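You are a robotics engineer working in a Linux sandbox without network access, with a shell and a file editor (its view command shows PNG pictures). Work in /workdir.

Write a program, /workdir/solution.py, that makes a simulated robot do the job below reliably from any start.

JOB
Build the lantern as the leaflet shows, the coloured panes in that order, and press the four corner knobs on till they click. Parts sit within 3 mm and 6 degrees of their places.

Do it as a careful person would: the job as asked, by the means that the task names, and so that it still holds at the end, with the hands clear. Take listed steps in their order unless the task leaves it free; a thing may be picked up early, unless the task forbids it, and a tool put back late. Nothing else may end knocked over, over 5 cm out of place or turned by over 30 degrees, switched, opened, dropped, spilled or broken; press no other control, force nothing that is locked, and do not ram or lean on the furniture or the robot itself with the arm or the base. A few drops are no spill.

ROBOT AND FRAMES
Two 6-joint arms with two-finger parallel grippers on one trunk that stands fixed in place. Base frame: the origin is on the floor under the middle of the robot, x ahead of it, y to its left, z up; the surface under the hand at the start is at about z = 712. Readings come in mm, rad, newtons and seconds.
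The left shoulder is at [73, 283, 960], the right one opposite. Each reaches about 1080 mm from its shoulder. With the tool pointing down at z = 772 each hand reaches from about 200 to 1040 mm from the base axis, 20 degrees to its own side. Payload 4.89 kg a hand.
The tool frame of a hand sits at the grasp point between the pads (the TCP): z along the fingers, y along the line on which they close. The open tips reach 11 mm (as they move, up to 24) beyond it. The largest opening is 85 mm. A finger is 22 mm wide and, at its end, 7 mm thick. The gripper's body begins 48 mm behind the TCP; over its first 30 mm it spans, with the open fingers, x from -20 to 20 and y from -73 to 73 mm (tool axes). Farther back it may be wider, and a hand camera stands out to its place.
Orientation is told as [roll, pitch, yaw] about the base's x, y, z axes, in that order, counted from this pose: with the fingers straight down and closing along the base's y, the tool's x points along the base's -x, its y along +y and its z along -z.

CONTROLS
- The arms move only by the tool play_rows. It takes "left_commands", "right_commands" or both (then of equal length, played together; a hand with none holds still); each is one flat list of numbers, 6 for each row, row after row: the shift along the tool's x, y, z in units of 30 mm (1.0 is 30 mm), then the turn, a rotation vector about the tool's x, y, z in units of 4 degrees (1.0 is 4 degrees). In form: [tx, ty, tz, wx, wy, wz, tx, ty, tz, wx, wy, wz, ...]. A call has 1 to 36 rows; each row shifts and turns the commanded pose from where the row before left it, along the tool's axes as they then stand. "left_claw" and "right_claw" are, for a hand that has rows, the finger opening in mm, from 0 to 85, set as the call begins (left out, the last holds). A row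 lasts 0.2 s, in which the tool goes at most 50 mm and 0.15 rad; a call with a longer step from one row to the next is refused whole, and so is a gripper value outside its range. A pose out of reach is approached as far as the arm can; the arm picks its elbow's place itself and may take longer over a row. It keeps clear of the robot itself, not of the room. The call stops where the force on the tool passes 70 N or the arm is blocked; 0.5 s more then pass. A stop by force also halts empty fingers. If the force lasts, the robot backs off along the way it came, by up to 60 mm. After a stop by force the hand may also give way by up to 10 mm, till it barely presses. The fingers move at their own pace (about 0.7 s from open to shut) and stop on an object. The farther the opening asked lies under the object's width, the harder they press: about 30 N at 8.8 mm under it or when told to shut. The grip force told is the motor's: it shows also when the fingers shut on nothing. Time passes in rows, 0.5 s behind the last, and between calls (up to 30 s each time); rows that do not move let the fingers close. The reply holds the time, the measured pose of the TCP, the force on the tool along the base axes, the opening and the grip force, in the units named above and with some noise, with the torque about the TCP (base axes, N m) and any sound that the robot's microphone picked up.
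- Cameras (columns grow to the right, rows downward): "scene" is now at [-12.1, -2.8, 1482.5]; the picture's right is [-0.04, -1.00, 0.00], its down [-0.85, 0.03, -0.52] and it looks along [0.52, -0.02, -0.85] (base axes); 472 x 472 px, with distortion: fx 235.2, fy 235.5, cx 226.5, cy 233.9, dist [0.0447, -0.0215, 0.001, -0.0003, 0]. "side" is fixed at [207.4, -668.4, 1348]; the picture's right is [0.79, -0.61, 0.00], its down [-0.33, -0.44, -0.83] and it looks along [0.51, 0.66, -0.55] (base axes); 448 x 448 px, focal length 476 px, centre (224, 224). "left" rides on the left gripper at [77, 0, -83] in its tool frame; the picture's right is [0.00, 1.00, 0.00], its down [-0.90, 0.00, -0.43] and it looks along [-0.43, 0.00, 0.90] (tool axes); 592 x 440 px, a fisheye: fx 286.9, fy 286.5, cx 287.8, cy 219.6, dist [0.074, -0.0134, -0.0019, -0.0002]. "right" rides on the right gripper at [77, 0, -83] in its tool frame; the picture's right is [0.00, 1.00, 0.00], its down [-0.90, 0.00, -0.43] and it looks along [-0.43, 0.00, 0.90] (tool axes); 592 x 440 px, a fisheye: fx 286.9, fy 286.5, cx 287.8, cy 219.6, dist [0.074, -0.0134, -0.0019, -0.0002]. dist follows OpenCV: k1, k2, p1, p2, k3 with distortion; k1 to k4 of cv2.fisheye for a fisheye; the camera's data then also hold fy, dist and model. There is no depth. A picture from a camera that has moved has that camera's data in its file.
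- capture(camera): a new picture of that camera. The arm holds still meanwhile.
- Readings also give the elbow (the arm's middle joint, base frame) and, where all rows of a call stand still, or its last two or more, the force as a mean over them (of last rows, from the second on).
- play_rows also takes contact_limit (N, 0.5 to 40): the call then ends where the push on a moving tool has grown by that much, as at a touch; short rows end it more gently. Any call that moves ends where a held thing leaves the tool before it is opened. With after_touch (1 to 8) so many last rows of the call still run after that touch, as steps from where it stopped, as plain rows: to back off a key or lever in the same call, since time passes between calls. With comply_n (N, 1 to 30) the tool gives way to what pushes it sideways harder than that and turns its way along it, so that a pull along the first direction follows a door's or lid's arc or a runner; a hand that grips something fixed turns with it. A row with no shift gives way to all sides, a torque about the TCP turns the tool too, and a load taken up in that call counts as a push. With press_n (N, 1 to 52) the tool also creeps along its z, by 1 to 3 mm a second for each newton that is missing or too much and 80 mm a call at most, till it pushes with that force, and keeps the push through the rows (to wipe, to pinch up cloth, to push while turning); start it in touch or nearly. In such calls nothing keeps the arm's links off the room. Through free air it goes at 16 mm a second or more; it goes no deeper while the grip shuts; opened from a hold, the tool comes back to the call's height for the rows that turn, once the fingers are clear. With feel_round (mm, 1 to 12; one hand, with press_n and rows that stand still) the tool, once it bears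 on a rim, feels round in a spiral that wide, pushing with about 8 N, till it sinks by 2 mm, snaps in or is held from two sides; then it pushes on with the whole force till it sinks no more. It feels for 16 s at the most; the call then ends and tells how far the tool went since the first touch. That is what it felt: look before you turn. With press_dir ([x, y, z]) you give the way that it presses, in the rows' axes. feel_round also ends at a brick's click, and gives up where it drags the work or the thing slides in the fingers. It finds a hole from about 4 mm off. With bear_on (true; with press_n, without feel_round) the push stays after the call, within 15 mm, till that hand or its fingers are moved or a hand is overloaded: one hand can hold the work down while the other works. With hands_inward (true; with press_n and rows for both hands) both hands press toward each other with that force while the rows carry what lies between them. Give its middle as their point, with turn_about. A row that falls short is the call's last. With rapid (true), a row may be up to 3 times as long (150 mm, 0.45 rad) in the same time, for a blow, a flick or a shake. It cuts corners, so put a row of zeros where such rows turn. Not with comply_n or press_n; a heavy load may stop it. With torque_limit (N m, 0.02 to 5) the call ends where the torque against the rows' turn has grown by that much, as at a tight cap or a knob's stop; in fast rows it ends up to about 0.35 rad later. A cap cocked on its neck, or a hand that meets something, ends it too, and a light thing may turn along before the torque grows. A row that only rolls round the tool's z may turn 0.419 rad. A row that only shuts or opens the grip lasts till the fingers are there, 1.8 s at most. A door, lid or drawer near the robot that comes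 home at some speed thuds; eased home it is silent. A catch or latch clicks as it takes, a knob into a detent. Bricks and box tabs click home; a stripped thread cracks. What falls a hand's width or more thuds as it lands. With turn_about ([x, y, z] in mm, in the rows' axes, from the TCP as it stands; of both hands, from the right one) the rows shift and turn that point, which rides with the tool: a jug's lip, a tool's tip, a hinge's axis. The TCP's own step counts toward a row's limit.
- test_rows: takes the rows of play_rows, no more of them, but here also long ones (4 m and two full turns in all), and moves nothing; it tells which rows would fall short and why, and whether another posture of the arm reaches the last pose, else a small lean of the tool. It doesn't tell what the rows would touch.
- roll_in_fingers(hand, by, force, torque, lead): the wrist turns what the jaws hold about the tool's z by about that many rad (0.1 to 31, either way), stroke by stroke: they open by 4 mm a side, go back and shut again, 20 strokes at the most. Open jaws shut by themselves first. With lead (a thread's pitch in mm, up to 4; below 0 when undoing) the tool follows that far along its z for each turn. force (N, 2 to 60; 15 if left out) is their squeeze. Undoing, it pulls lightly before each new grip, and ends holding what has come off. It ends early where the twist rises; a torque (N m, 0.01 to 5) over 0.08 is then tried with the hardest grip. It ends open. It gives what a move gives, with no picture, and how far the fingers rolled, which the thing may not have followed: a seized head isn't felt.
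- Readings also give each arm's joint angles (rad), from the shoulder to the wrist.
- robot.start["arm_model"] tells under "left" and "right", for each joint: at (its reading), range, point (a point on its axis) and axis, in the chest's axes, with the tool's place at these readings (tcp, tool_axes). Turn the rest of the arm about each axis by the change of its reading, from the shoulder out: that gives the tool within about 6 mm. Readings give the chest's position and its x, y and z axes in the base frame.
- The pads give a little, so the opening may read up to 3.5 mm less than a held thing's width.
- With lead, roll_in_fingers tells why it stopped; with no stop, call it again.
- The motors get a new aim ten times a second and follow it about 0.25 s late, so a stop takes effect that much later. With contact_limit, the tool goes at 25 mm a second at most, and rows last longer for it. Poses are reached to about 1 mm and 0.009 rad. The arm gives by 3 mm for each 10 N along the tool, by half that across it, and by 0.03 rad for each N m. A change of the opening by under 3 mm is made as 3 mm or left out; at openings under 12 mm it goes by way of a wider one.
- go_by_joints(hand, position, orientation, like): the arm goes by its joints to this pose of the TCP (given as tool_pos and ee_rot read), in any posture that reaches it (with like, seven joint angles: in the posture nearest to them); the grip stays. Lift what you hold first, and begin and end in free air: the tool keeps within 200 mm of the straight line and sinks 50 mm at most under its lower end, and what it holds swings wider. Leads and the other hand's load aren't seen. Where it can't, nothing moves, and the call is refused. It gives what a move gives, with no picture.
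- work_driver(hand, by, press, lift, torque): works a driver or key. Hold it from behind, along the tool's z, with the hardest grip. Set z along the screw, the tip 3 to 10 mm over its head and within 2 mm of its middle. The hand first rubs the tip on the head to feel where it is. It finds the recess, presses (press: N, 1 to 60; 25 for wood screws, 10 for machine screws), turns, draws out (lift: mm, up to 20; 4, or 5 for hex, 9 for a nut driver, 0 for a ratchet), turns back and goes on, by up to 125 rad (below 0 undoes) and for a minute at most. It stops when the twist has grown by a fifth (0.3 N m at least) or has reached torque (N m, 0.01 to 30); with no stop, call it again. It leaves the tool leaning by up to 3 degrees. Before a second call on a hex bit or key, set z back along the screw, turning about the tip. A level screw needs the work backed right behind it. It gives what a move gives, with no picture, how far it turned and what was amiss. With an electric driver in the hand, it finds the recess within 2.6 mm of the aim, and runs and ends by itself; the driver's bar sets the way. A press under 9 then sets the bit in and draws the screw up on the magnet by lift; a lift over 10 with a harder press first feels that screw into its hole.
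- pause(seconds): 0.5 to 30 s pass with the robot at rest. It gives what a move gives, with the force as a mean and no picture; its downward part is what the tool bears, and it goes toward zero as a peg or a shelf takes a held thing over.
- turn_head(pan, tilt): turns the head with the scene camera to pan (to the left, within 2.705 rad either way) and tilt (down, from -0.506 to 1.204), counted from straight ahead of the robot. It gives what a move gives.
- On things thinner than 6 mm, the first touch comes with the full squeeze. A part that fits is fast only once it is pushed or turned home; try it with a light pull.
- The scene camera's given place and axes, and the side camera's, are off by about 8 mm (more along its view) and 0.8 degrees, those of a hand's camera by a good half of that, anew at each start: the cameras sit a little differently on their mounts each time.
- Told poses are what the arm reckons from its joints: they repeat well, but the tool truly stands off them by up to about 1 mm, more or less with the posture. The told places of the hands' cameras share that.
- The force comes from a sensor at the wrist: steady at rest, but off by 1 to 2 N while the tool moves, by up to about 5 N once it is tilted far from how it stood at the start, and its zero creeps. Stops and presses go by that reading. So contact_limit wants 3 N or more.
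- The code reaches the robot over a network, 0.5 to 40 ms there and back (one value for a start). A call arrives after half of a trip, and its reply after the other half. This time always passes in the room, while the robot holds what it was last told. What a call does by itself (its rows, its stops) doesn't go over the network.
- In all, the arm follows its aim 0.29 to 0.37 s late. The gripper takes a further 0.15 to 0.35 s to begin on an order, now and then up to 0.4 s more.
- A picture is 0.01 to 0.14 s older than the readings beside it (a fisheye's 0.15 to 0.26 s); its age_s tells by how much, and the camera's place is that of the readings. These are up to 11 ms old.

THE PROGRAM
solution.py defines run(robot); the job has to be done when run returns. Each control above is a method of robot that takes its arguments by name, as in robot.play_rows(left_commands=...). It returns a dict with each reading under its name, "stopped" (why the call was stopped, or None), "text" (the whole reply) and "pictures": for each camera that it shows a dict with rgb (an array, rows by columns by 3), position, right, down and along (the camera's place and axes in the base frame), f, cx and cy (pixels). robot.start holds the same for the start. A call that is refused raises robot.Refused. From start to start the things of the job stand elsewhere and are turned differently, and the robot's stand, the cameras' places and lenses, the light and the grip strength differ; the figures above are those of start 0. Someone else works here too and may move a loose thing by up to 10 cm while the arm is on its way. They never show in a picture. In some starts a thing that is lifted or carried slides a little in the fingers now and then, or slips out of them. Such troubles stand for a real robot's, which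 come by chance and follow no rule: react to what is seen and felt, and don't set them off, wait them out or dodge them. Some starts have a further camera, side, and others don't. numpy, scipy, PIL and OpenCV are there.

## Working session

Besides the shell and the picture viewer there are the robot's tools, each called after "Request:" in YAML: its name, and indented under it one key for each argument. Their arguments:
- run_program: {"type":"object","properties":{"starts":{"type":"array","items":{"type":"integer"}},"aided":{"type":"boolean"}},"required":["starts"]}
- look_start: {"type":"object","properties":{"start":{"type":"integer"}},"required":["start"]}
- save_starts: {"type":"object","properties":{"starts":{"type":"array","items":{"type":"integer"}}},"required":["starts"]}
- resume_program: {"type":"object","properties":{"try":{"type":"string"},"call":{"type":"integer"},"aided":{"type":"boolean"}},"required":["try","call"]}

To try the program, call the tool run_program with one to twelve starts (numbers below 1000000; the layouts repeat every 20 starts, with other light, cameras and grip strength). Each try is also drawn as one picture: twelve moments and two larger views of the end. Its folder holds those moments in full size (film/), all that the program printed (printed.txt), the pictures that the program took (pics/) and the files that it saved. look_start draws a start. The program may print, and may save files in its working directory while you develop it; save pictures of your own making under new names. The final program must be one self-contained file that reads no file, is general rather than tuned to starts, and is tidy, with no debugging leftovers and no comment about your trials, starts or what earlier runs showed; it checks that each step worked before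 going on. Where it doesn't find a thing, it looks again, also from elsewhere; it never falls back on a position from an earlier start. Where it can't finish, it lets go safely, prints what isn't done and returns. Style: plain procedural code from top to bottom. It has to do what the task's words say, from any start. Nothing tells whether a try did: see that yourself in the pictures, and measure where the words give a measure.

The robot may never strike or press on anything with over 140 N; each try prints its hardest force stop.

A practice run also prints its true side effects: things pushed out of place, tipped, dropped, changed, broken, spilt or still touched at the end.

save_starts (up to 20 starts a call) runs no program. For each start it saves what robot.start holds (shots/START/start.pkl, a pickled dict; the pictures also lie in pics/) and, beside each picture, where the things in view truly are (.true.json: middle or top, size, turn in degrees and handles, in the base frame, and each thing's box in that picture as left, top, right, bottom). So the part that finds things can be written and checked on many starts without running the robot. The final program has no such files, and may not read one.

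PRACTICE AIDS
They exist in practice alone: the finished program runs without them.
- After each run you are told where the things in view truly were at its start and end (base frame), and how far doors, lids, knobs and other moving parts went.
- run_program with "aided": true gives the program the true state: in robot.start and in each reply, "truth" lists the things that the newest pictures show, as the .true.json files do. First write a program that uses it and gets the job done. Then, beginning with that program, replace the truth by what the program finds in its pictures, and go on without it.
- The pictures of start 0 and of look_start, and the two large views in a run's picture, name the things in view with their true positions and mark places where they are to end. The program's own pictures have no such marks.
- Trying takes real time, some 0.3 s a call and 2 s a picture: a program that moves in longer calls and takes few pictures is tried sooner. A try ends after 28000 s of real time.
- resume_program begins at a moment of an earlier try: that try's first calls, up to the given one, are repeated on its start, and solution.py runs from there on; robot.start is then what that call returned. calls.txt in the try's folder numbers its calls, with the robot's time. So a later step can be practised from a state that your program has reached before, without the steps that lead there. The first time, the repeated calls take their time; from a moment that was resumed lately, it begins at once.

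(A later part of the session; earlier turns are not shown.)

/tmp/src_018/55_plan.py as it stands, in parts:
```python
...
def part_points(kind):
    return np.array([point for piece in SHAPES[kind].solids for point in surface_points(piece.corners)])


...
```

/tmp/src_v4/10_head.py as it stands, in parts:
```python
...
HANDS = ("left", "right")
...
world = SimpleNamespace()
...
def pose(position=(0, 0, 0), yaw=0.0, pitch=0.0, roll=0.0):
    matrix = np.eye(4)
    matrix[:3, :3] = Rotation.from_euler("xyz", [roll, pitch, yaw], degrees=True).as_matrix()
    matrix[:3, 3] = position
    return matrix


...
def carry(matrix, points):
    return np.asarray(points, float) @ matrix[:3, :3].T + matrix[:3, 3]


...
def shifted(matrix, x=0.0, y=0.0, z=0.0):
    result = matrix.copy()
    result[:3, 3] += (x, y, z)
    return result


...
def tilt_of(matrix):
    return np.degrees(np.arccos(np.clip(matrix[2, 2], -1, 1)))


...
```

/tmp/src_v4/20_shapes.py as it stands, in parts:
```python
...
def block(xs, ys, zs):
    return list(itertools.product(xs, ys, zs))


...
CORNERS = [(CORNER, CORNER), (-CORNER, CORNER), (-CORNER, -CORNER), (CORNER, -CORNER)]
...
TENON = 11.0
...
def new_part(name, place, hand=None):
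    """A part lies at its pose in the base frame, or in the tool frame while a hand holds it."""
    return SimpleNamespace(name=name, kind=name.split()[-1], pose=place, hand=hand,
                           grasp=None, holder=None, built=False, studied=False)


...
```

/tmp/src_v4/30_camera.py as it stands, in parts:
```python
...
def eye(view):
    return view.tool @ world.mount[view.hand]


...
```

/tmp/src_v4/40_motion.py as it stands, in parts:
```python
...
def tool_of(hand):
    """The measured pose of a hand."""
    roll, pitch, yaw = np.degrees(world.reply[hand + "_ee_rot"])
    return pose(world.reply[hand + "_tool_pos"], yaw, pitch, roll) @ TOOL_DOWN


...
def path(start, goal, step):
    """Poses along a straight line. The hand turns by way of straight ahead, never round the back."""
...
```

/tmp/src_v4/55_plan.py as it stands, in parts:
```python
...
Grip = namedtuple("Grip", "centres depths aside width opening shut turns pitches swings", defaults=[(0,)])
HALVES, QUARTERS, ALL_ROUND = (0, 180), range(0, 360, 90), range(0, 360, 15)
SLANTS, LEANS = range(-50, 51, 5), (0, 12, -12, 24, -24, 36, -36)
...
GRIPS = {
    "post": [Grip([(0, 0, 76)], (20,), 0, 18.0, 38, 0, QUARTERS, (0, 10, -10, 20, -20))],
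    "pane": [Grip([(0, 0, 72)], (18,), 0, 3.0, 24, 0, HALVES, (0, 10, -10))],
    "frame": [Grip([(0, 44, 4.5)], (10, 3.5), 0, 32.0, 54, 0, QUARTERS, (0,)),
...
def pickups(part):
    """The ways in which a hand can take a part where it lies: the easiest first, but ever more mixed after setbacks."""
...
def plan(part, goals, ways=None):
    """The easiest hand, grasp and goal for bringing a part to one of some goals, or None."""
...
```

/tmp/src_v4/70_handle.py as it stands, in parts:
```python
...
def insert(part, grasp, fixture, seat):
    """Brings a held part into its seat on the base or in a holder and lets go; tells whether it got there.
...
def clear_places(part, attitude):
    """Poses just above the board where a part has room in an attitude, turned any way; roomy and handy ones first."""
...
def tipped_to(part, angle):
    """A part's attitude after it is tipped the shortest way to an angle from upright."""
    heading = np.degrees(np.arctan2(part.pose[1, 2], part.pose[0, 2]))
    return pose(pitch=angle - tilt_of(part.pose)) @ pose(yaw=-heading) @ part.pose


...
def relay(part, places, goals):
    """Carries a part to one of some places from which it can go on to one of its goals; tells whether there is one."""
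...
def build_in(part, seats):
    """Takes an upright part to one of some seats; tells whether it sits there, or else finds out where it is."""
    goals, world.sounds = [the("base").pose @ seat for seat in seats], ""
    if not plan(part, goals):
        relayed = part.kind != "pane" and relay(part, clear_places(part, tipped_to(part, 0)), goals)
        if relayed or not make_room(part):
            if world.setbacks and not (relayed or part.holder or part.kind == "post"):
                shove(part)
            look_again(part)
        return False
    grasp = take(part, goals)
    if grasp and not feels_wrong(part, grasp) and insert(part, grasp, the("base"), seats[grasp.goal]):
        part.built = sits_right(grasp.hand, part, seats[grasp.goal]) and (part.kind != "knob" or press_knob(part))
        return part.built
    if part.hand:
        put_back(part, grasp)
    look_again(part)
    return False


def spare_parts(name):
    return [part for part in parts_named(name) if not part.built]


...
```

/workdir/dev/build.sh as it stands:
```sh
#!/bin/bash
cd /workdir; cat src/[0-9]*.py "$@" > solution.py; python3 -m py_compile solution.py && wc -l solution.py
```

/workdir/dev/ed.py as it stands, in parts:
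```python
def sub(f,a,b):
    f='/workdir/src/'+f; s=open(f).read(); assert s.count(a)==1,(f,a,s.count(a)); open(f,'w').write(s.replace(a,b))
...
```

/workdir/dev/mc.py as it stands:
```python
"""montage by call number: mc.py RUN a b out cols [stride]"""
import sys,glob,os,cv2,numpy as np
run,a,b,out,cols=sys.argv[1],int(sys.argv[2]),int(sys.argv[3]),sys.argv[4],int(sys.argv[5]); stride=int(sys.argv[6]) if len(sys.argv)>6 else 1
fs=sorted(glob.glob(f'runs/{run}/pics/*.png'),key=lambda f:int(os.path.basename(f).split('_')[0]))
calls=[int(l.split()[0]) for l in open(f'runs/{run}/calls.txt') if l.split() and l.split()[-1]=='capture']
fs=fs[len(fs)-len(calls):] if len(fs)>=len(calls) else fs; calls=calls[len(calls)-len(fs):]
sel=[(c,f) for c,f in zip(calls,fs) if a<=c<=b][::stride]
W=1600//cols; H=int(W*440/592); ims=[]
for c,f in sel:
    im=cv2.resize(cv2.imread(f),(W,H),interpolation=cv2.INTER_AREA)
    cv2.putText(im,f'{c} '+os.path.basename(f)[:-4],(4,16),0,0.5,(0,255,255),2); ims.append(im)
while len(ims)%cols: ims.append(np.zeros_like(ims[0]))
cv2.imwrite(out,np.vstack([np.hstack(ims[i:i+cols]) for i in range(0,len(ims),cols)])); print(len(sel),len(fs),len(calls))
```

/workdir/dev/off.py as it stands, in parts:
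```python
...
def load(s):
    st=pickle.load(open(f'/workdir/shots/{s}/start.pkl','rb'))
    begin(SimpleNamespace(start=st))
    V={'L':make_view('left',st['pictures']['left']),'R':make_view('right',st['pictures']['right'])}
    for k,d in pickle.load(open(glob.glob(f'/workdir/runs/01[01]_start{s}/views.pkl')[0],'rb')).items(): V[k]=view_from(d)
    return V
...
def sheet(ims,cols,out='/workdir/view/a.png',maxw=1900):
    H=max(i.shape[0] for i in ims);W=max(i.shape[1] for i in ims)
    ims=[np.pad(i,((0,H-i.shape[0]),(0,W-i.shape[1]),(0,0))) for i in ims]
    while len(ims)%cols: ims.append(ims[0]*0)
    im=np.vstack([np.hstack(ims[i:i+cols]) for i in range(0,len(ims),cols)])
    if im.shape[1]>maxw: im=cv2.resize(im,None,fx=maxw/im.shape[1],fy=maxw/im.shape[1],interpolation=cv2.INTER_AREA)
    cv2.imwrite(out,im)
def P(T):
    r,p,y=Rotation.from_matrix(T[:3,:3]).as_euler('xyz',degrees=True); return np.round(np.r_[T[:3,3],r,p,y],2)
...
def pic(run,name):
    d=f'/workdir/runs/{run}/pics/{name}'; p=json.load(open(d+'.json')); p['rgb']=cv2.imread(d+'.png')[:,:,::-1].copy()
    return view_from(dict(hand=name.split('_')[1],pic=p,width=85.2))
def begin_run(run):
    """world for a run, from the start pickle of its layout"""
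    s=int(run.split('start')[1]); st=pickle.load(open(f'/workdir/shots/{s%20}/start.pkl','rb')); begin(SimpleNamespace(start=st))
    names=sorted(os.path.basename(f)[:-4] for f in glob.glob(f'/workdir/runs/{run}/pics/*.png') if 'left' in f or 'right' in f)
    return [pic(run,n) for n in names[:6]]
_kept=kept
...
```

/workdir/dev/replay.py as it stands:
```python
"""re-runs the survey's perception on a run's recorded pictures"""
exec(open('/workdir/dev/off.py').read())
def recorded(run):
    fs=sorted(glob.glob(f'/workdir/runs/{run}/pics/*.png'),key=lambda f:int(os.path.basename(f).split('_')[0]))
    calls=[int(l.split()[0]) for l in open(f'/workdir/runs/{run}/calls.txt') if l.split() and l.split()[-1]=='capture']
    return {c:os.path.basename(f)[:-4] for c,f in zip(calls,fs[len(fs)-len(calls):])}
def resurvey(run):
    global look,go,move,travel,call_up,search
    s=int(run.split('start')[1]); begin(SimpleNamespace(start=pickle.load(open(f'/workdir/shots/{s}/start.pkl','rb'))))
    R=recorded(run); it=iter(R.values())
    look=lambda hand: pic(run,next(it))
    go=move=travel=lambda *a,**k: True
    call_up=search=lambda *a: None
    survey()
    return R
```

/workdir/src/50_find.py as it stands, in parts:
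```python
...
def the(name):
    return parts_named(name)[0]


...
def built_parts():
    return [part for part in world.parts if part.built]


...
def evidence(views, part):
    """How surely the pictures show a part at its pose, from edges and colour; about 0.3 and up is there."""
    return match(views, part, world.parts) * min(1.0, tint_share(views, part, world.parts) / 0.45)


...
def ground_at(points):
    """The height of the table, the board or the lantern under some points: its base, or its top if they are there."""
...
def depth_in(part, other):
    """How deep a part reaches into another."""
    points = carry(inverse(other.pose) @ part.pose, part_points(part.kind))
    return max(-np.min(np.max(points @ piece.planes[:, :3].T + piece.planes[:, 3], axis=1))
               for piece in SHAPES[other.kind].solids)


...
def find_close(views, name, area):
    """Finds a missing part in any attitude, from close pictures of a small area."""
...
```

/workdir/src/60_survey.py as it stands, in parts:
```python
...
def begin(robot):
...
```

View /workdir/view/m132b.png

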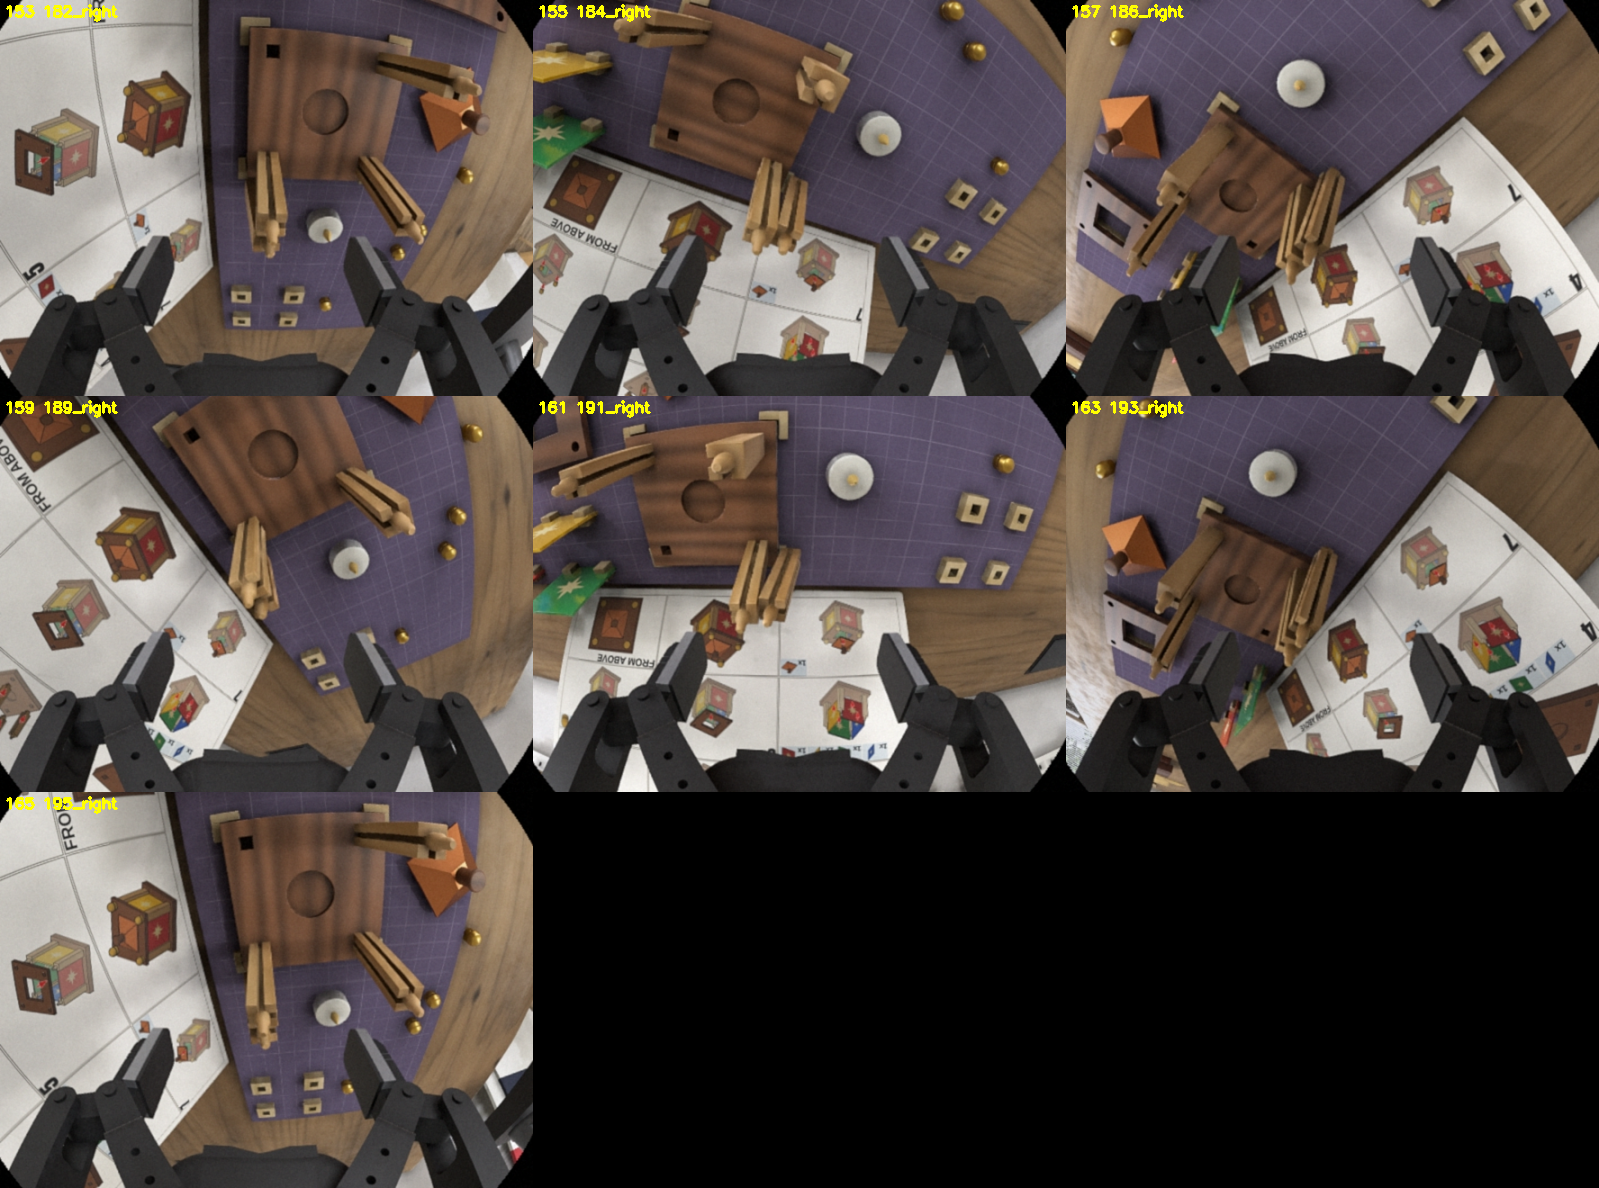

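```bash
cd /workdir && cat > /tmp/p132b.py <<'P'
exec(open('/workdir/dev/replay.py').read())
run='056_start132'; R=recorded(run)
def setup():
    begin(SimpleNamespace(start=pickle.load(open('/workdir/shots/132/start.pkl','rb'))))
    vars(world).update(pickle.load(open('/tmp/s132.pkl','rb')))
    world.parts=[p for p in world.parts if p.kind!='post']
    for q in (0,1,2):
        p=new_part('post',the('base').pose@pose((*CORNERS[q],0),90*q)); p.built=True; world.parts.append(p)
seats=[pose((*CORNERS[3],0),270)]
if __name__=='__main__':
  for calls in ((153,155,157),(159,161,163),(165,167,169),(171,173,175)):
    setup(); V=[pic(run,R[c]) for c in calls]
    find_close(V,'post',(pose((708,-29,748),0),np.array([130,130])))
    for p in spare_parts('post'):
        print(P(p.pose),tilt_of(p.pose),evidence(V,p),p.holder is not None,len(pickups(p)),[ (g.hand,g.cost) if (g:=plan(p,[the('base').pose@s@pose(yaw=t)])) else None for s in seats for t in QUARTERS])
P
python3 /tmp/p132b.py
```

```text
[712.62 -22.54 728.53   5.65   8.07 -90.83] 9.839606081358685 0.6847014433079773 False 0 [None, None, None, None]
[712.43 -22.65 728.4    5.48   8.19 -90.77] 9.842657436816927 0.671771251765504 False 0 [None, None, None, None]
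[712.64 -22.77 728.19   5.67   8.05 -90.75] 9.835859376894359 0.690216574142414 False 0 [None, None, None, None]
[712.51 -22.67 728.28   5.59   8.07 -90.88] 9.80849471991274 0.6784185520516393 False 0 [None, None, None, None]
```

```bash
cd /workdir && cat > /tmp/cov.py <<'P'
import sys
src=open('/tmp/p132b.py').read().split("if __name__")[0]; exec(src)
def landing(rng):
    """a post that stands on its tenon near a built one, upright or leaning till it touches"""
    while True:
        setup(); B=the('base').pose; built=[p for p in world.parts if p.kind=='post']
        nb=built[rng.integers(3)]; a=rng.uniform(0,2*np.pi); r=rng.uniform(19,60)
        foot=nb.pose[:3,3]+r*np.array([np.cos(a),np.sin(a),0]); yaw=rng.choice([rng.uniform(0,360),90*rng.integers(4)+rng.normal(0,4)])
        head=np.degrees(a)+180+rng.normal(0,12); p=new_part('post',np.eye(4))
        def at(t):
            T=pose(foot,head,t)@pose(yaw=yaw-head)@pose((0,0,TENON)); pts=carry(T,part_points('post')); g=ground_at(foot[None]*(1,1,0))[0]
            return shifted(T,z=g-pts[:,2].min())
        hit=lambda: max(max(depth_in(p,o),depth_in(o,p)) for o in built_parts())>0.2
        p.pose=at(0)
        if hit(): continue
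        if rng.random()<0.3: break
        for t in np.arange(0.5,30,0.5):
            p.pose=at(t)
            if hit(): break
        else: continue
        if max(depth_in(p,nb),depth_in(nb,p))>0: p.pose=at(t-0.5); break
    world.parts=[q for q in world.parts if q.kind not in('knob','light','roof')]+[p]; return p
def trial(i):
    p=landing(np.random.default_rng(i)); goals=[the('base').pose@s for s in seats]
    n=len(pickups(p)); g=plan(p,goals)
    if g: return 'direct',tilt_of(p.pose),i
    global move_to; move_to=lambda *a:None
    if n and relay(p,clear_places(p,tipped_to(p,0)),goals): return 'relay',tilt_of(p.pose),i
    return ('pick only' if n else 'none'),tilt_of(p.pose),i
if __name__=='__main__':
    from multiprocessing import Pool
    with Pool(2) as pl: Rr=pl.map(trial,range(int(sys.argv[1])))
    print(Counter(r[0] for r in Rr)); print([(r[2],round(r[1])) for r in Rr if r[0] in('none','pick only')])
P
time python3 /tmp/cov.py 100
python3 - <<'P'
import sys; sys.path.insert(0,'dev')
from ed import *
sub('55_plan.py','''    "post": [Grip([(0, 0, 76)], (20,), 0, 18.0, 38, 0, QUARTERS, (0, 10, -10, 20, -20))],
''','''    "post": [Grip([(0, 0, 76)], (20,), 0, 18.0, 38, 0, QUARTERS, (0, 10, -10, 20, -20)),
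             Grip(block((0, 7, -7, 10, -10), (0,), (82,)), (16,), 0, 18.0, 30, 0, QUARTERS, LEANS)],
''')
P
time python3 /tmp/cov.py 100; python3 /tmp/p132b.py
```

```text
Counter({'none': 69, 'direct': 27, 'relay': 4})
[(0, 2), (1, 4), (6, 14), (7, 16), (8, 8), (9, 14), (10, 19), (15, 8), (16, 3), (17, 12), (18, 6), (19, 4), (22, 0), (23, 0), (24, 11), (25, 7), (26, 0), (27, 8), (28, 16), (29, 13), (32, 8), (33, 21), (36, 21), (37, 0), (38, 16), (41, 2), (42, 9), (43, 0), (44, 11), (45, 17), (46, 6), (47, 11), (48, 13), (49, 8), (50, 12), (51, 6), (53, 7), (54, 0), (55, 1), (56, 24), (57, 23), (58, 0), (59, 0), (60, 11), (61, 18), (62, 19), (64, 0), (66, 10), (67, 10), (68, 15), (69, 22), (74, 17), (75, 14), (76, 17), (78, 13), (79, 14), (82, 9), (83, 15), (85, 11), (87, 4), (88, 16), (89, 17), (90, 4), (91, 5), (93, 10), (94, 18), (96, 13), (98, 0), (99, 10)]
Counter({'direct': 89, 'relay': 11})
[]
[712.62 -22.54 728.53   5.65   8.07 -90.83] 9.839606081358685 0.6847014433079773 False 32 [('right', np.float64(20.798021354228013)), ('left', np.float64(21.794118589933746)), ('right', np.float64(20.798021354228013)), ('right', np.float64(20.798021354228013))]
[712.43 -22.65 728.4    5.48   8.19 -90.77] 9.842657436816927 0.671771251765504 False 24 [('right', np.float64(20.77013853606274)), ('left', np.float64(21.763380739288742)), ('right', np.float64(20.77013853606274)), ('right', np.float64(20.77013853606274))]
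[712.64 -22.77 728.19   5.67   8.05 -90.75] 9.835859376894359 0.690216574142414 False 28 [('right', np.float64(20.802035606358864)), ('left', np.float64(21.7952687272704)), ('right', np.float64(20.802035606358864)), ('right', np.float64(20.802035606358864))]
[712.51 -22.67 728.28   5.59   8.07 -90.88] 9.80849471991274 0.6784185520516393 False 32 [('right', np.float64(20.781635024477623)), ('left', np.float64(21.778652744964475)), ('right', np.float64(20.781635024477623)), ('right', np.float64(20.781635024477623))]
real	0m9.083s
user	0m15.218s
sys	0m1.514s

real	0m27.103s
user	0m50.882s
sys	0m1.408s
```

```bash
cd /workdir && python3 - <<'P'
import sys; sys.path.insert(0,'dev')
from ed import *
sub('70_handle.py','if world.setbacks and not (relayed or part.holder or part.kind == "post"):','if world.setbacks and not (relayed or part.holder):')
P
sed -n 146,156p runs/056_start132/calls.txt; cat > /tmp/mk132.py <<'P'
src=open('/tmp/p132b.py').read().split("if __name__")[0]; exec(src)
setup(); V=[pic(run,R[c]) for c in (153,155,157)]
find_close(V,'post',(pose((708,-29,748),0),np.array([130,130])))
for p in world.parts: p.grasp=None
pickle.dump({k:v for k,v in vars(world).items() if k not in('robot','reply')},open('/workdir/runs/056_start132/made.pkl','wb'))
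P
python3 /tmp/mk132.py; cat /tmp/seq0.py > /tmp/seqA.py; cat >> /tmp/seqA.py <<'P'
def prepare():
    for h in HANDS: world.aim[h]=tool_of(h)
P
dev/resume3.sh 056_start132 made.pkl 156 'prepare()' /tmp/seqA.py; cat dev/sum.py
```

```text
146 256.1 s play_rows
147 257.7 s play_rows
148 257.7 s capture
149 259.1 s play_rows
150 263.4 s play_rows
151 267.3 s play_rows
152 268.6 s play_rows
153 268.6 s capture
154 271.5 s play_rows
155 271.5 s capture
156 274.4 s play_rows
2295 solution.py
import sys,re,glob
for d in sorted(glob.glob(f'/workdir/runs/{sys.argv[1]}_start*'),key=lambda d:int(d.split('start')[1])):
    L=open(d+'/log.txt').read().split('\n'); out=[];n=0;sl=0;hs=[];again=0
    for l in L:
        m=re.match(r'\[(\d+)\] +(\S+) ?(.*)',l)
        if not m: continue
        c,k,r=m.groups()
        if k=='take': n=0;hs=[];sl=0;se=0;hand=r.split(' left')[0]!=r
        if k=='probe': n+=1
        if k=='seated': se+=1
        if k=='held':
            hs.append(float(re.search(r' (-?\d\.\d+) ',' '+r).group(1))); sl=[float(x) for x in r.split('[')[-1].strip(' ]').split()]
        if k=='check':
            name=r.split(' 0')[0].split(' -0')[0]; sc=re.search(r'-?\d\.\d+',r).group(0)
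            big=f" slid{np_}" if (np_:=[round(x) for x in sl] if sl and (max(map(abs,sl[:3]))>2 or max(map(abs,sl[3:]))>3) else '') else ''
            out.append(f"{name[:2]}{'L' if hand else 'R'}{n}{'s%d'%se if se>1 else ''}{'(h%.2f)'%min(hs) if hs and min(hs)<.4 else ''}{'(c'+sc+')' if float(sc)<.47 else ''}{big.replace(', ',',')}")
        if k=='press': f=r.split()[0]
        if k=='!!' and 'snap' in r: out.append('*')
        elif k=='!!' and 'left the tool' in r: out.append(f'SLIP@{c}')
        elif k=='!!' and 'thud' in r and 'None' in r: pass
        elif k=='!!': out.append(f'!!{c}:'+re.sub(r"None|[{}']|hand out of reach, approached as far as the arm can",'',r)[:50])
        if k in('AGAIN','relay','room','NOWAY'): out.append(f'{k.lower()}@{c}')
        if k=='DROPPED': out.append(f'DROP {r[:2]}@{c}')
        if k=='TRUE': out.append('t'+r.split(' EST')[0].split()[-1])
        if k in('UNFINISHED','WRONG'): out.append(f'{k}@{c} {r}')
        if k=='MARK' and 'roof' in r: out.append('DONE '+c+' '+r[5:])
    print(d.split('start')[1]+':',' '.join(out))
```

Request:
resume_program:
  try: "056_start132"
  call: 156

```text
start 132: the program ran to its end; ended at 861 s after 351 calls; force stops 0; side effects: none; picture: runs/062_start132/film.png
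truly, at the start (base frame, mm): grooved lantern post middle [725.0, 230.0, 778.0], turned -90.0 degrees; grooved lantern post middle [725.0, 160.0, 778.0], turned -90.0 degrees; grooved lantern post middle [650.0, 230.0, 778.0], turned 0.0 degrees; grooved lantern post middle [650.0, 160.0, 778.0], turned 0.0 degrees; red resin pane middle [729.0, -405.0, 763.0], turned -90.0 degrees; yellow resin pane middle [659.0, -270.0, 763.0], turned -90.0 degrees; green resin pane middle [729.0, -270.0, 763.0], turned -90.0 degrees; blue resin pane middle [659.0, -405.0, 763.0], turned -90.0 degrees; battery tea light middle [633.0, 26.0, 736.0], turned 76.0 degrees; lantern top frame middle [540.0, -270.0, 730.0], turned -90.0 degrees; copper lantern roof middle [519.0, -118.0, 744.0], turned -142.0 degrees; corner knob middle [521.0, 71.0, 728.0], turned -62.0 degrees; corner knob middle [463.0, -45.0, 722.0], turned 98.0 degrees; corner knob middle [598.0, 182.0, 728.0], turned -105.0 degrees; corner knob middle [504.0, 32.0, 728.0], turned 69.0 degrees; lantern base middle [655.0, -100.0, 726.0], turned -90.0 degrees
truly, at the end (base frame, mm): grooved lantern post middle [609.0, -149.0, 782.0], turned -179.0 degrees; grooved lantern post middle [703.0, -148.0, 782.0], turned -90.0 degrees; grooved lantern post middle [702.0, -54.0, 782.0], turned 1.0 degrees; grooved lantern post middle [608.0, -55.0, 782.0], turned 91.0 degrees; red resin pane middle [609.0, -102.0, 779.0], turned -89.0 degrees; yellow resin pane middle [656.0, -148.0, 779.0], turned -179.0 degrees; green resin pane middle [703.0, -102.0, 779.0], turned -89.0 degrees; blue resin pane middle [656.0, -54.0, 779.0], turned -179.0 degrees; battery tea light middle [656.0, -102.0, 747.0], turned 44.0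 degrees; lantern top frame middle [655.0, -101.0, 830.0], turned -180.0 degrees; copper lantern roof middle [655.0, -101.0, 854.0], turned -180.0 degrees; corner knob middle [608.0, -55.0, 845.0], turned -73.0 degrees; corner knob middle [703.0, -148.0, 845.0], turned 113.0 degrees; corner knob middle [702.0, -54.0, 845.0], turned -120.0 degrees; corner knob middle [609.0, -149.0, 845.0], turned 53.0 degrees
truly, parts that move: left desk unit top drawer slides from 0 (shut) to 313 (open) mm: 0 at the start, 0 to 0 on the way, 0 at the end; middle desk unit top drawer slides from 0 (shut) to 313 (open) mm: 0 at the start, 0 to 0 on the way, 0 at the end
The lantern is built.
```

```bash
cd /workdir; python3 dev/sum.py 062; head -40 runs/062_start132/log.txt | cut -c1-190; python3 dev/mc.py 056_start136 30 620 view/m136.png 9 2; python3 dev/mc.py 056_start139 30 560 view/m139.png 9 2
```

```text
132: again@175 poR1 liR1 blR1 grR1 yeR1 reR1 slid[-3,0,0,0,0,0] frR1 knR1 * knR1 * knR1 * knR1 * roR1 DONE 500 t 842.4 cpu 73
[156] MARK survey t 274.4 cpu 1
[162]  loose post [0.7, 0.62] [712.  -22.8 729.1   5.6   7.9 -91.2] 9.66
[162] grooves [0.2 0.2 0.  0. ]
[162]  loose post [0.7, 0.62] [711.9 -22.7 729.1   5.5   8.  -91.6] 9.69
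[162] grooves [0.2 0.2 0.  0. ]
[162] take post right 20.7 [703.  -28.  819.7  -5.5  -8.   88.4] -> [ 703.  -140.6  824.8   -0.1   -0.    90.1]
[164]  loose post [0.61, 0.53] [711.9 -23.1 729.    5.6   8.3 -89.8] 9.97
[175]   stray post [641.2 -58.1] [19.  7.] 0.72 [712.6 -22.8 728.3   5.7   8.  -90.8] 9.8
[175] found post 0.72 [712.6 -22.8 728.3   5.7   8.  -90.8]
[175]    tilt 9.8
[175] AGAIN post
[181]  loose post [0.73, 0.65] [712.4 -22.6 728.3   5.5   8.1 -91. ] 9.84
[181] grooves [0.2 0.2 0.  0. ]
[181]  loose post [0.73, 0.65] [712.4 -22.6 728.2   5.5   8.2 -91. ] 9.84
[181] grooves [0.2 0.2 0.  0. ]
[181] take post right 20.8 [703.5 -28.3 818.8  -5.5  -8.2  89. ] -> [ 703.  -140.6  824.8   -0.1   -0.    90.1]
[183]  loose post [0.66, 0.58] [712.3 -22.2 728.3   5.8   8.7 -90.9] 10.41
[186]  loose post [0.64, 0.56] [712.1 -22.2 729.3   5.6   9.  -90.9] 10.58
[190]  gripped 18.0 37.1 [ 0.36  0.16 -0.71] 0.22 0.47
[191]   righted [712.5 -21.9 729.    0.3  -0.4 -91.8] [-0.1 -0.3 -0.9]
[196]  held post 0.76 [0.76, 0.69] [-0.7  -0.02  0.03  0.24  0.03 -0.03]
[196]  lantern [-0.83 -0.38 -0.9  -0.04 -0.01  0.31] [ 654.7 -100.6  732.9   -0.    -0.1    0.4] [0.68, 0.68, 0.72, 0.7]
[198]  held post 0.76 [0.76, 0.68] [-0.98  0.01  0.19  0.26  0.16 -0.04]
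[198]  lantern [-0.02 -0.06 -0.09 -0.04 -0.04  0.06] [ 654.7 -100.6  732.9   -0.    -0.1    0.5] [0.7, 0.69, 0.54, 0.74]
[202]   probe [0 1] [ 0.19  1.1  -4.38] [-0.3  0.  -1.2] [ 0.   -0.23  0.21]
[204]  seated [-0.01  0.7   1.12] [-0.3  0.3  0. ]
[207]  check post 0.75 [ 0.24  0.32  0.11 -0.08 -0.03  0.54]
[207] MARK post t 367.9 cpu 18
[210]  lantern [ 0.68 -0.19 -0.73 -0.07  0.18 -0.04] [ 655.3 -100.8  732.1   -0.1    0.     0.4] [0.59, 0.69, 0.69, 0.76, 0.72]
[210]   stands [702.5 -53. ] 0.68 0.25
[210]   stands [607.5 -53.7] 0.69 0.37
[210]   stands [ 608.2 -148.7] 0.76 0.14
[210]   stands [ 703.2 -148. ] 0.72 0.42
[210] take light right 0.1 [633.3  25.9 747.3   0.    0.   32.3] -> [ 655.4 -100.8  757.4   -0.1    0.     0.4]
[213]  loose light [0.94, 0.86] [632.5  25.2 717.8   0.2  -0.1   1.5] 0.27
[216]  loose light [0.94, 0.86] [632.6  25.2 717.6   0.2   0.    1.9] 0.22
[220]  gripped 37.9 3.9 [ 0.06  0.05 -0.53] 0.5 0.41
[225]  held light 0.77 [0.77, 0.69] [-0.59 -0.12  0.61 -0.03  1.07 -0.  ]
[225]  lantern [-0.22  0.21  0.77  0.05 -0.1  -0.07] [ 655.1 -100.6  732.9   -0.1   -0.1    0.4] [0.58, 0.0, 0.74, 0.77, 0.0]
[227]  held light 0.76 [0.76, 0.68] [-0.72 -0.1   0.78  0.19  1.07 -0.  ]
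59 130 130
53 118 118
```

View /workdir/view/m136.png

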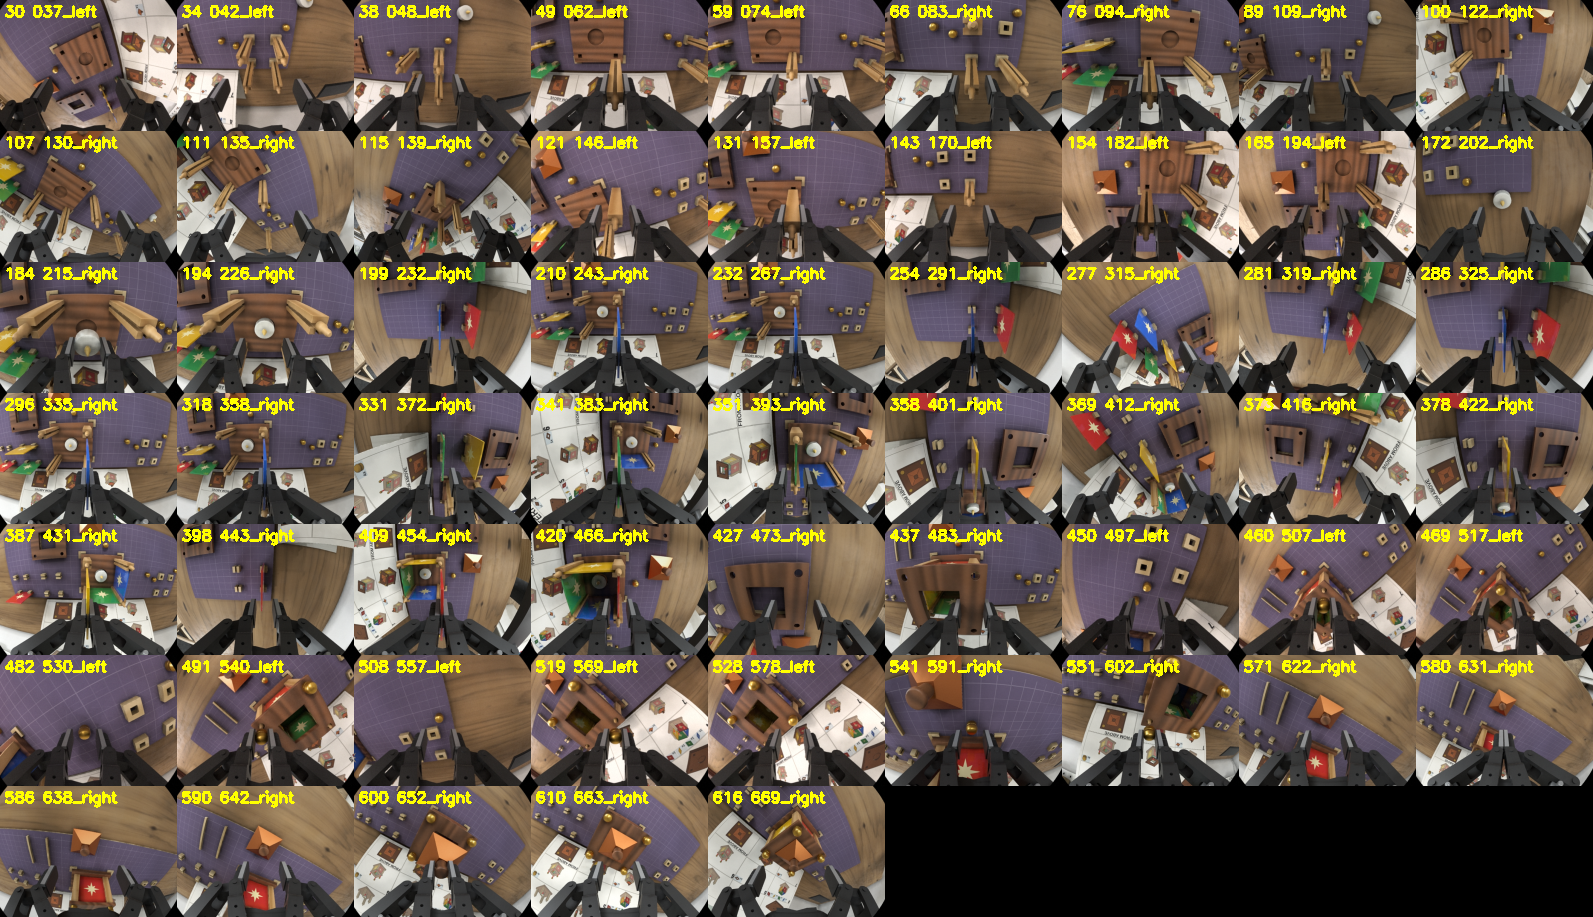

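View /workdir/view/m139.png

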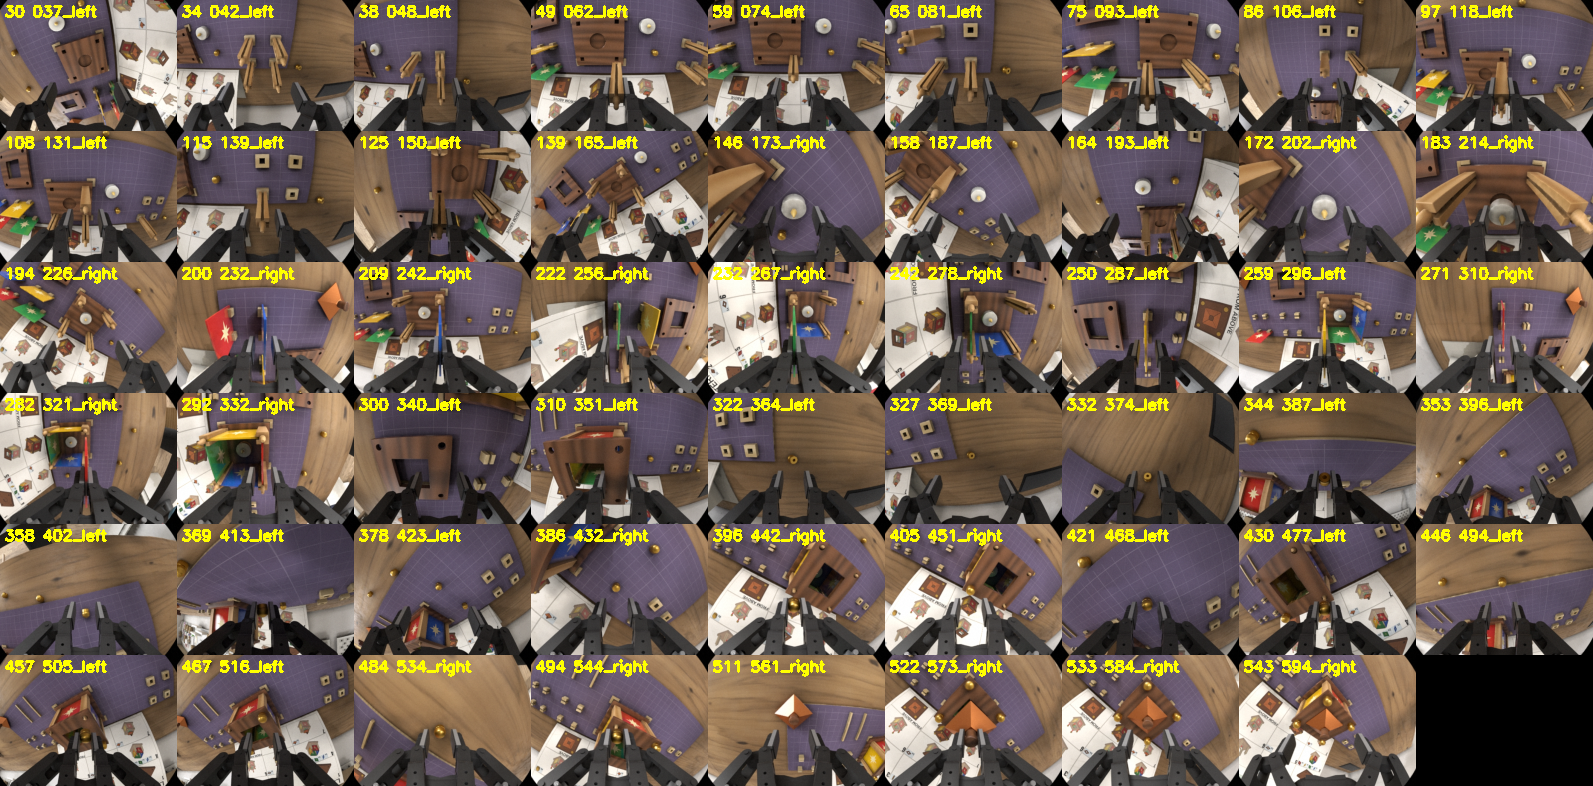

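```bash
cd /workdir && sed -n 5,14p runs/062_start132/calls.txt | tr '\n' ' '; echo; cat src/40_motion.py | sed -n '/^def play/,$p' | head -90; python3 - <<'P'
s=open('/workdir/dev/replay.py').read()
s=s.replace("""s=int(run.split('start')[1]); begin(SimpleNamespace(start=pickle.load(open(f'/workdir/shots/{s}/start.pkl','rb'))))""","""s=int(run.split('start')[1]); st=pickle.load(open(f'/workdir/shots/{s%20}/start.pkl','rb')); begin(SimpleNamespace(start=st))
    for h in HANDS:
        d=f'/workdir/runs/{run}/pics/000_{h}'; st['pictures'][h]=dict(json.load(open(d+'.json')),rgb=cv2.imread(d+'.png')[:,:,::-1].copy())""")
open('/workdir/dev/replay.py','w').write(s)
P
cat > /tmp/p136.py <<'P'
exec(open('/workdir/dev/replay.py').read())
run='056_start136'; R=recorded(run); print([c for c in R if 195<c<335])
ims=[]
for c in (210,212,232,234,296,298,318,320):
    if c in R:
        im=cv2.imread(f'/workdir/runs/{run}/pics/{R[c]}.png')[60:330,190:390]; im=cv2.resize(im,None,fx=2.1,fy=2.1,interpolation=cv2.INTER_CUBIC); cv2.putText(im,str(c),(3,18),0,.7,(0,255,255),2); ims.append(im)
sheet(ims,4)
P
python3 /tmp/p136.py; sed -n 208,256p runs/056_start136/calls.txt | awk '{printf "%s:%s ", $1,$2}'
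```

```text
5 5.1 s play_rows 6 5.1 s capture 7 7.2 s play_rows 8 7.2 s capture 9 11.4 s play_rows 10 13.1 s play_rows 11 13.1 s capture 12 17.0 s play_rows 13 17.0 s capture 14 20.8 s play_rows 
[197, 199, 202, 210, 212, 232, 234, 254, 256, 277, 279, 281, 283, 286, 294, 296, 316, 318, 327, 331, 334]
208:351.2 209:354.6 210:354.6 211:356.8 212:356.8 213:358.6 214:359.4 215:360.2 216:363.1 217:369.3 218:370.4 219:371.2 220:372.3 221:373.6 222:374.4 223:375.4 224:377.0 225:377.8 226:378.9 227:381.0 228:381.8 229:387.2 230:388.1 231:389.1 232:389.1 233:391.4 234:391.5 235:393.2 236:394.0 237:396.5 238:402.8 239:404.0 240:404.8 241:405.9 242:407.2 243:408.0 244:409.1 245:410.7 246:411.6 247:412.6 248:414.7 249:415.5 250:421.0 251:421.8 252:425.1 253:426.7 254:426.7 255:428.9 256:428.9 
```

View /workdir/view/a.png

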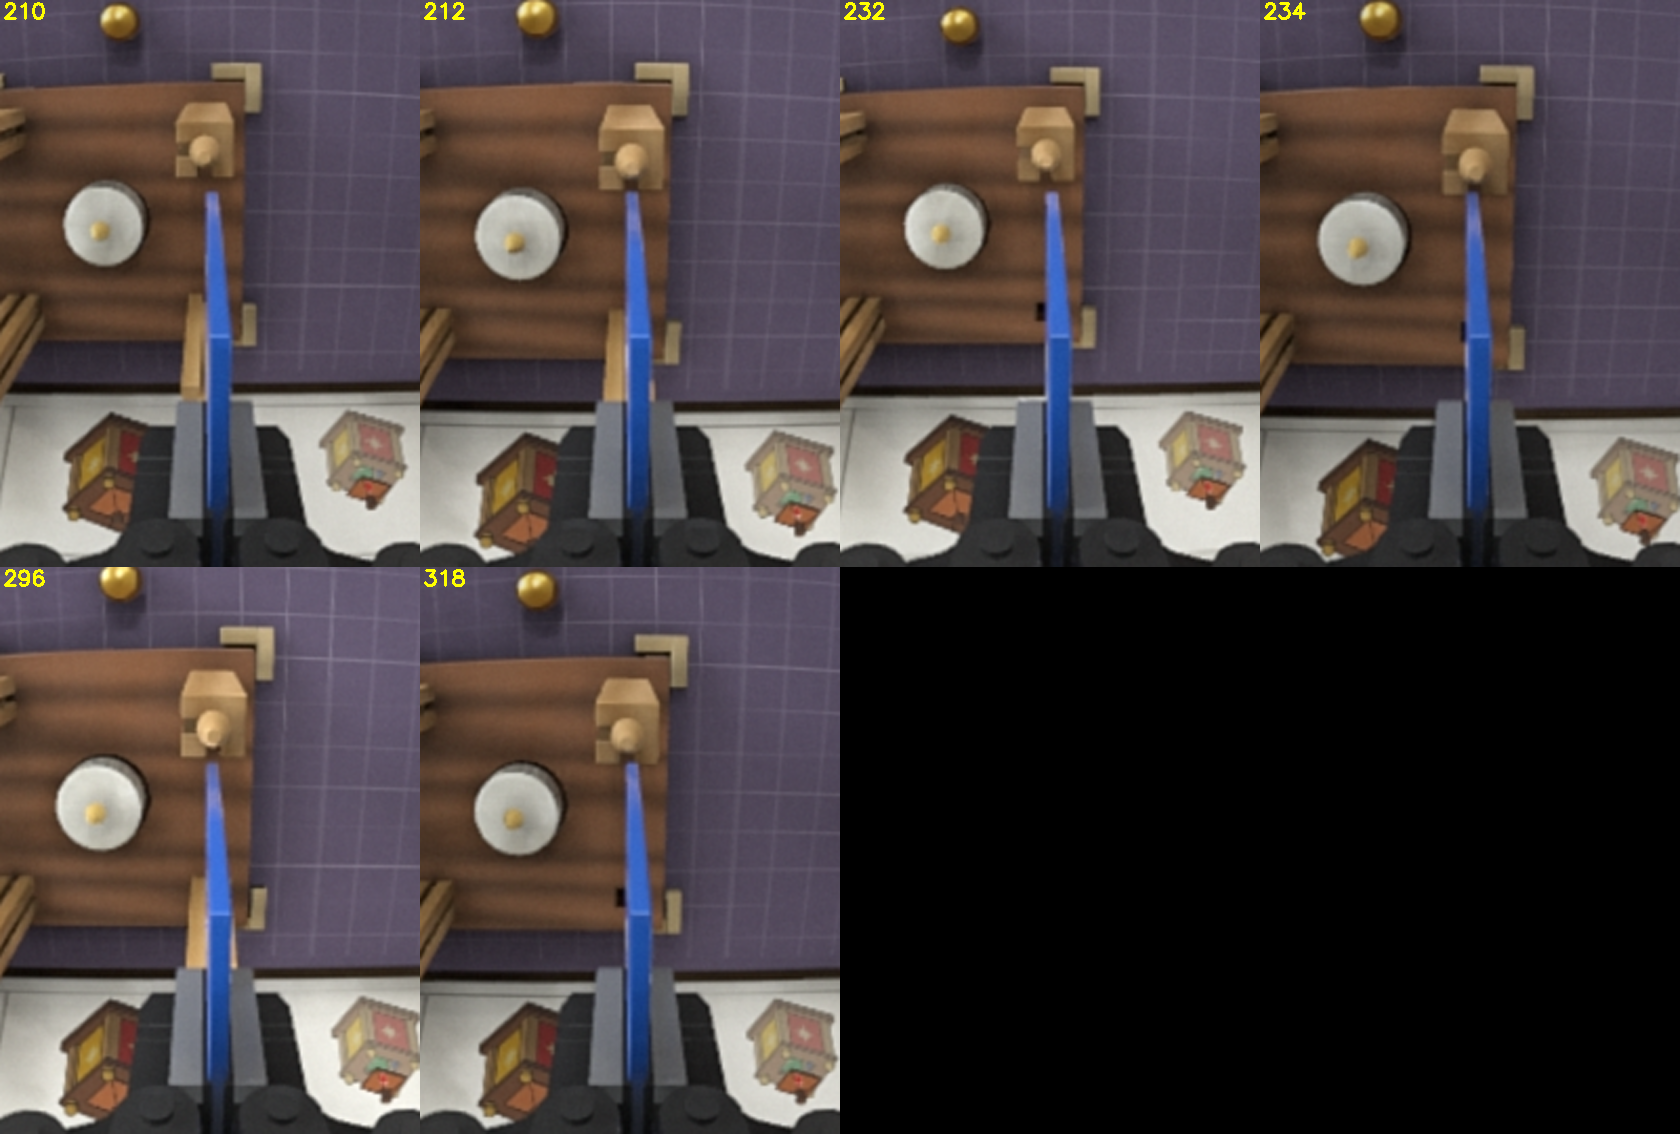

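```bash
cd /workdir && dev/build.sh dev/hook.py && cat src/40_motion.py | sed -n '/^def path/,$p' | head -80; sed -n 160,170p runs/062_start132/calls.txt | tr '\n' ' '
```

```text
2245 solution.py
def path(start, goal, step):
    """Poses along a straight line. The hand turns by way of straight ahead, never round the back."""
    swing = yaw_of(goal) - yaw_of(start)
    lean = step_between(start, pose(yaw=-swing) @ goal)[3:]
    way = goal[:3, 3] - start[:3, 3]
    turn = abs(np.radians(swing)) + np.linalg.norm(lean)
    count = max(1, int(np.ceil(max(np.linalg.norm(way) / step, turn / 0.13))))
    poses = []
    for share in np.linspace(0, 1, count + 1):
        poses.append(pose(yaw=share * swing) @ start @ small_move(np.r_[0, 0, 0, share * lean]))
        poses[-1][:3, 3] = start[:3, 3] + share * way
    return poses


def move(hand, goal, step=40.0, claw=None, rest=0, **options):
    """Moves a hand in a straight line; tells whether it got there without being stopped."""
    poses = path(world.aim[hand], goal, step)
    rows = [step_between(a, b) / ROW_UNITS for a, b in zip(poses, poses[1:])] + [np.zeros(6)] * rest
    if claw is not None:
        options[hand + "_claw"] = float(claw)
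    for chunk in np.array_split(np.array(rows), -(-len(rows) // 36)):
        world.reply = world.robot.play_rows(**{hand + "_commands": chunk.ravel().tolist()}, **options)
        world.sounds += world.reply.get("heard", "") + " "
        if world.reply["stopped"]:
            break
    tool = tool_of(hand)
    miss = step_between(goal, tool)
    turned_short = np.linalg.norm(miss[3:]) > np.radians(1.5)
    arrived = not world.reply["stopped"] and np.linalg.norm(miss[:3]) < 4 and not turned_short
    world.aim[hand] = (tool if turned_short else goal).copy()
    astray = np.abs(tool[:3, 3] - goal[:3, 3]) > 1.0
    world.aim[hand][:3, 3] = np.where(astray, tool[:3, 3], goal[:3, 3])
    return arrived


def go(hand, goal, step=40.0, **options):
    """Moves through free air, and makes up for what a fast move falls short."""
    arrived = move(hand, goal, step, **options) or (not world.reply["stopped"] and move(hand, goal, 10, rest=2))
    if not arrived: note('MISS', hand, D(goal, tool_of(hand)), world.reply['stopped'])
    if world.reply["stopped"] and "left the tool" not in world.reply["stopped"]:
        world.bumps += 1
        if world.bumps > 2:
            raise Unfinished("an arm keeps meeting something unseen")
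    if not arrived and not world.reply["stopped"]:
        world.misses.append((hand, goal))
    return arrived


def set_claw(hand, opening, rest=3):
    move(hand, world.aim[hand], claw=opening, rest=rest)
    return width_of(hand)


160 282.2 s capture 161 284.9 s play_rows 162 284.9 s capture 163 291.9 s play_rows 164 291.9 s capture 165 292.9 s play_rows 166 295.8 s play_rows 167 295.8 s capture 168 297.3 s play_rows 169 298.9 s play_rows 170 300.0 s play_rows 
```

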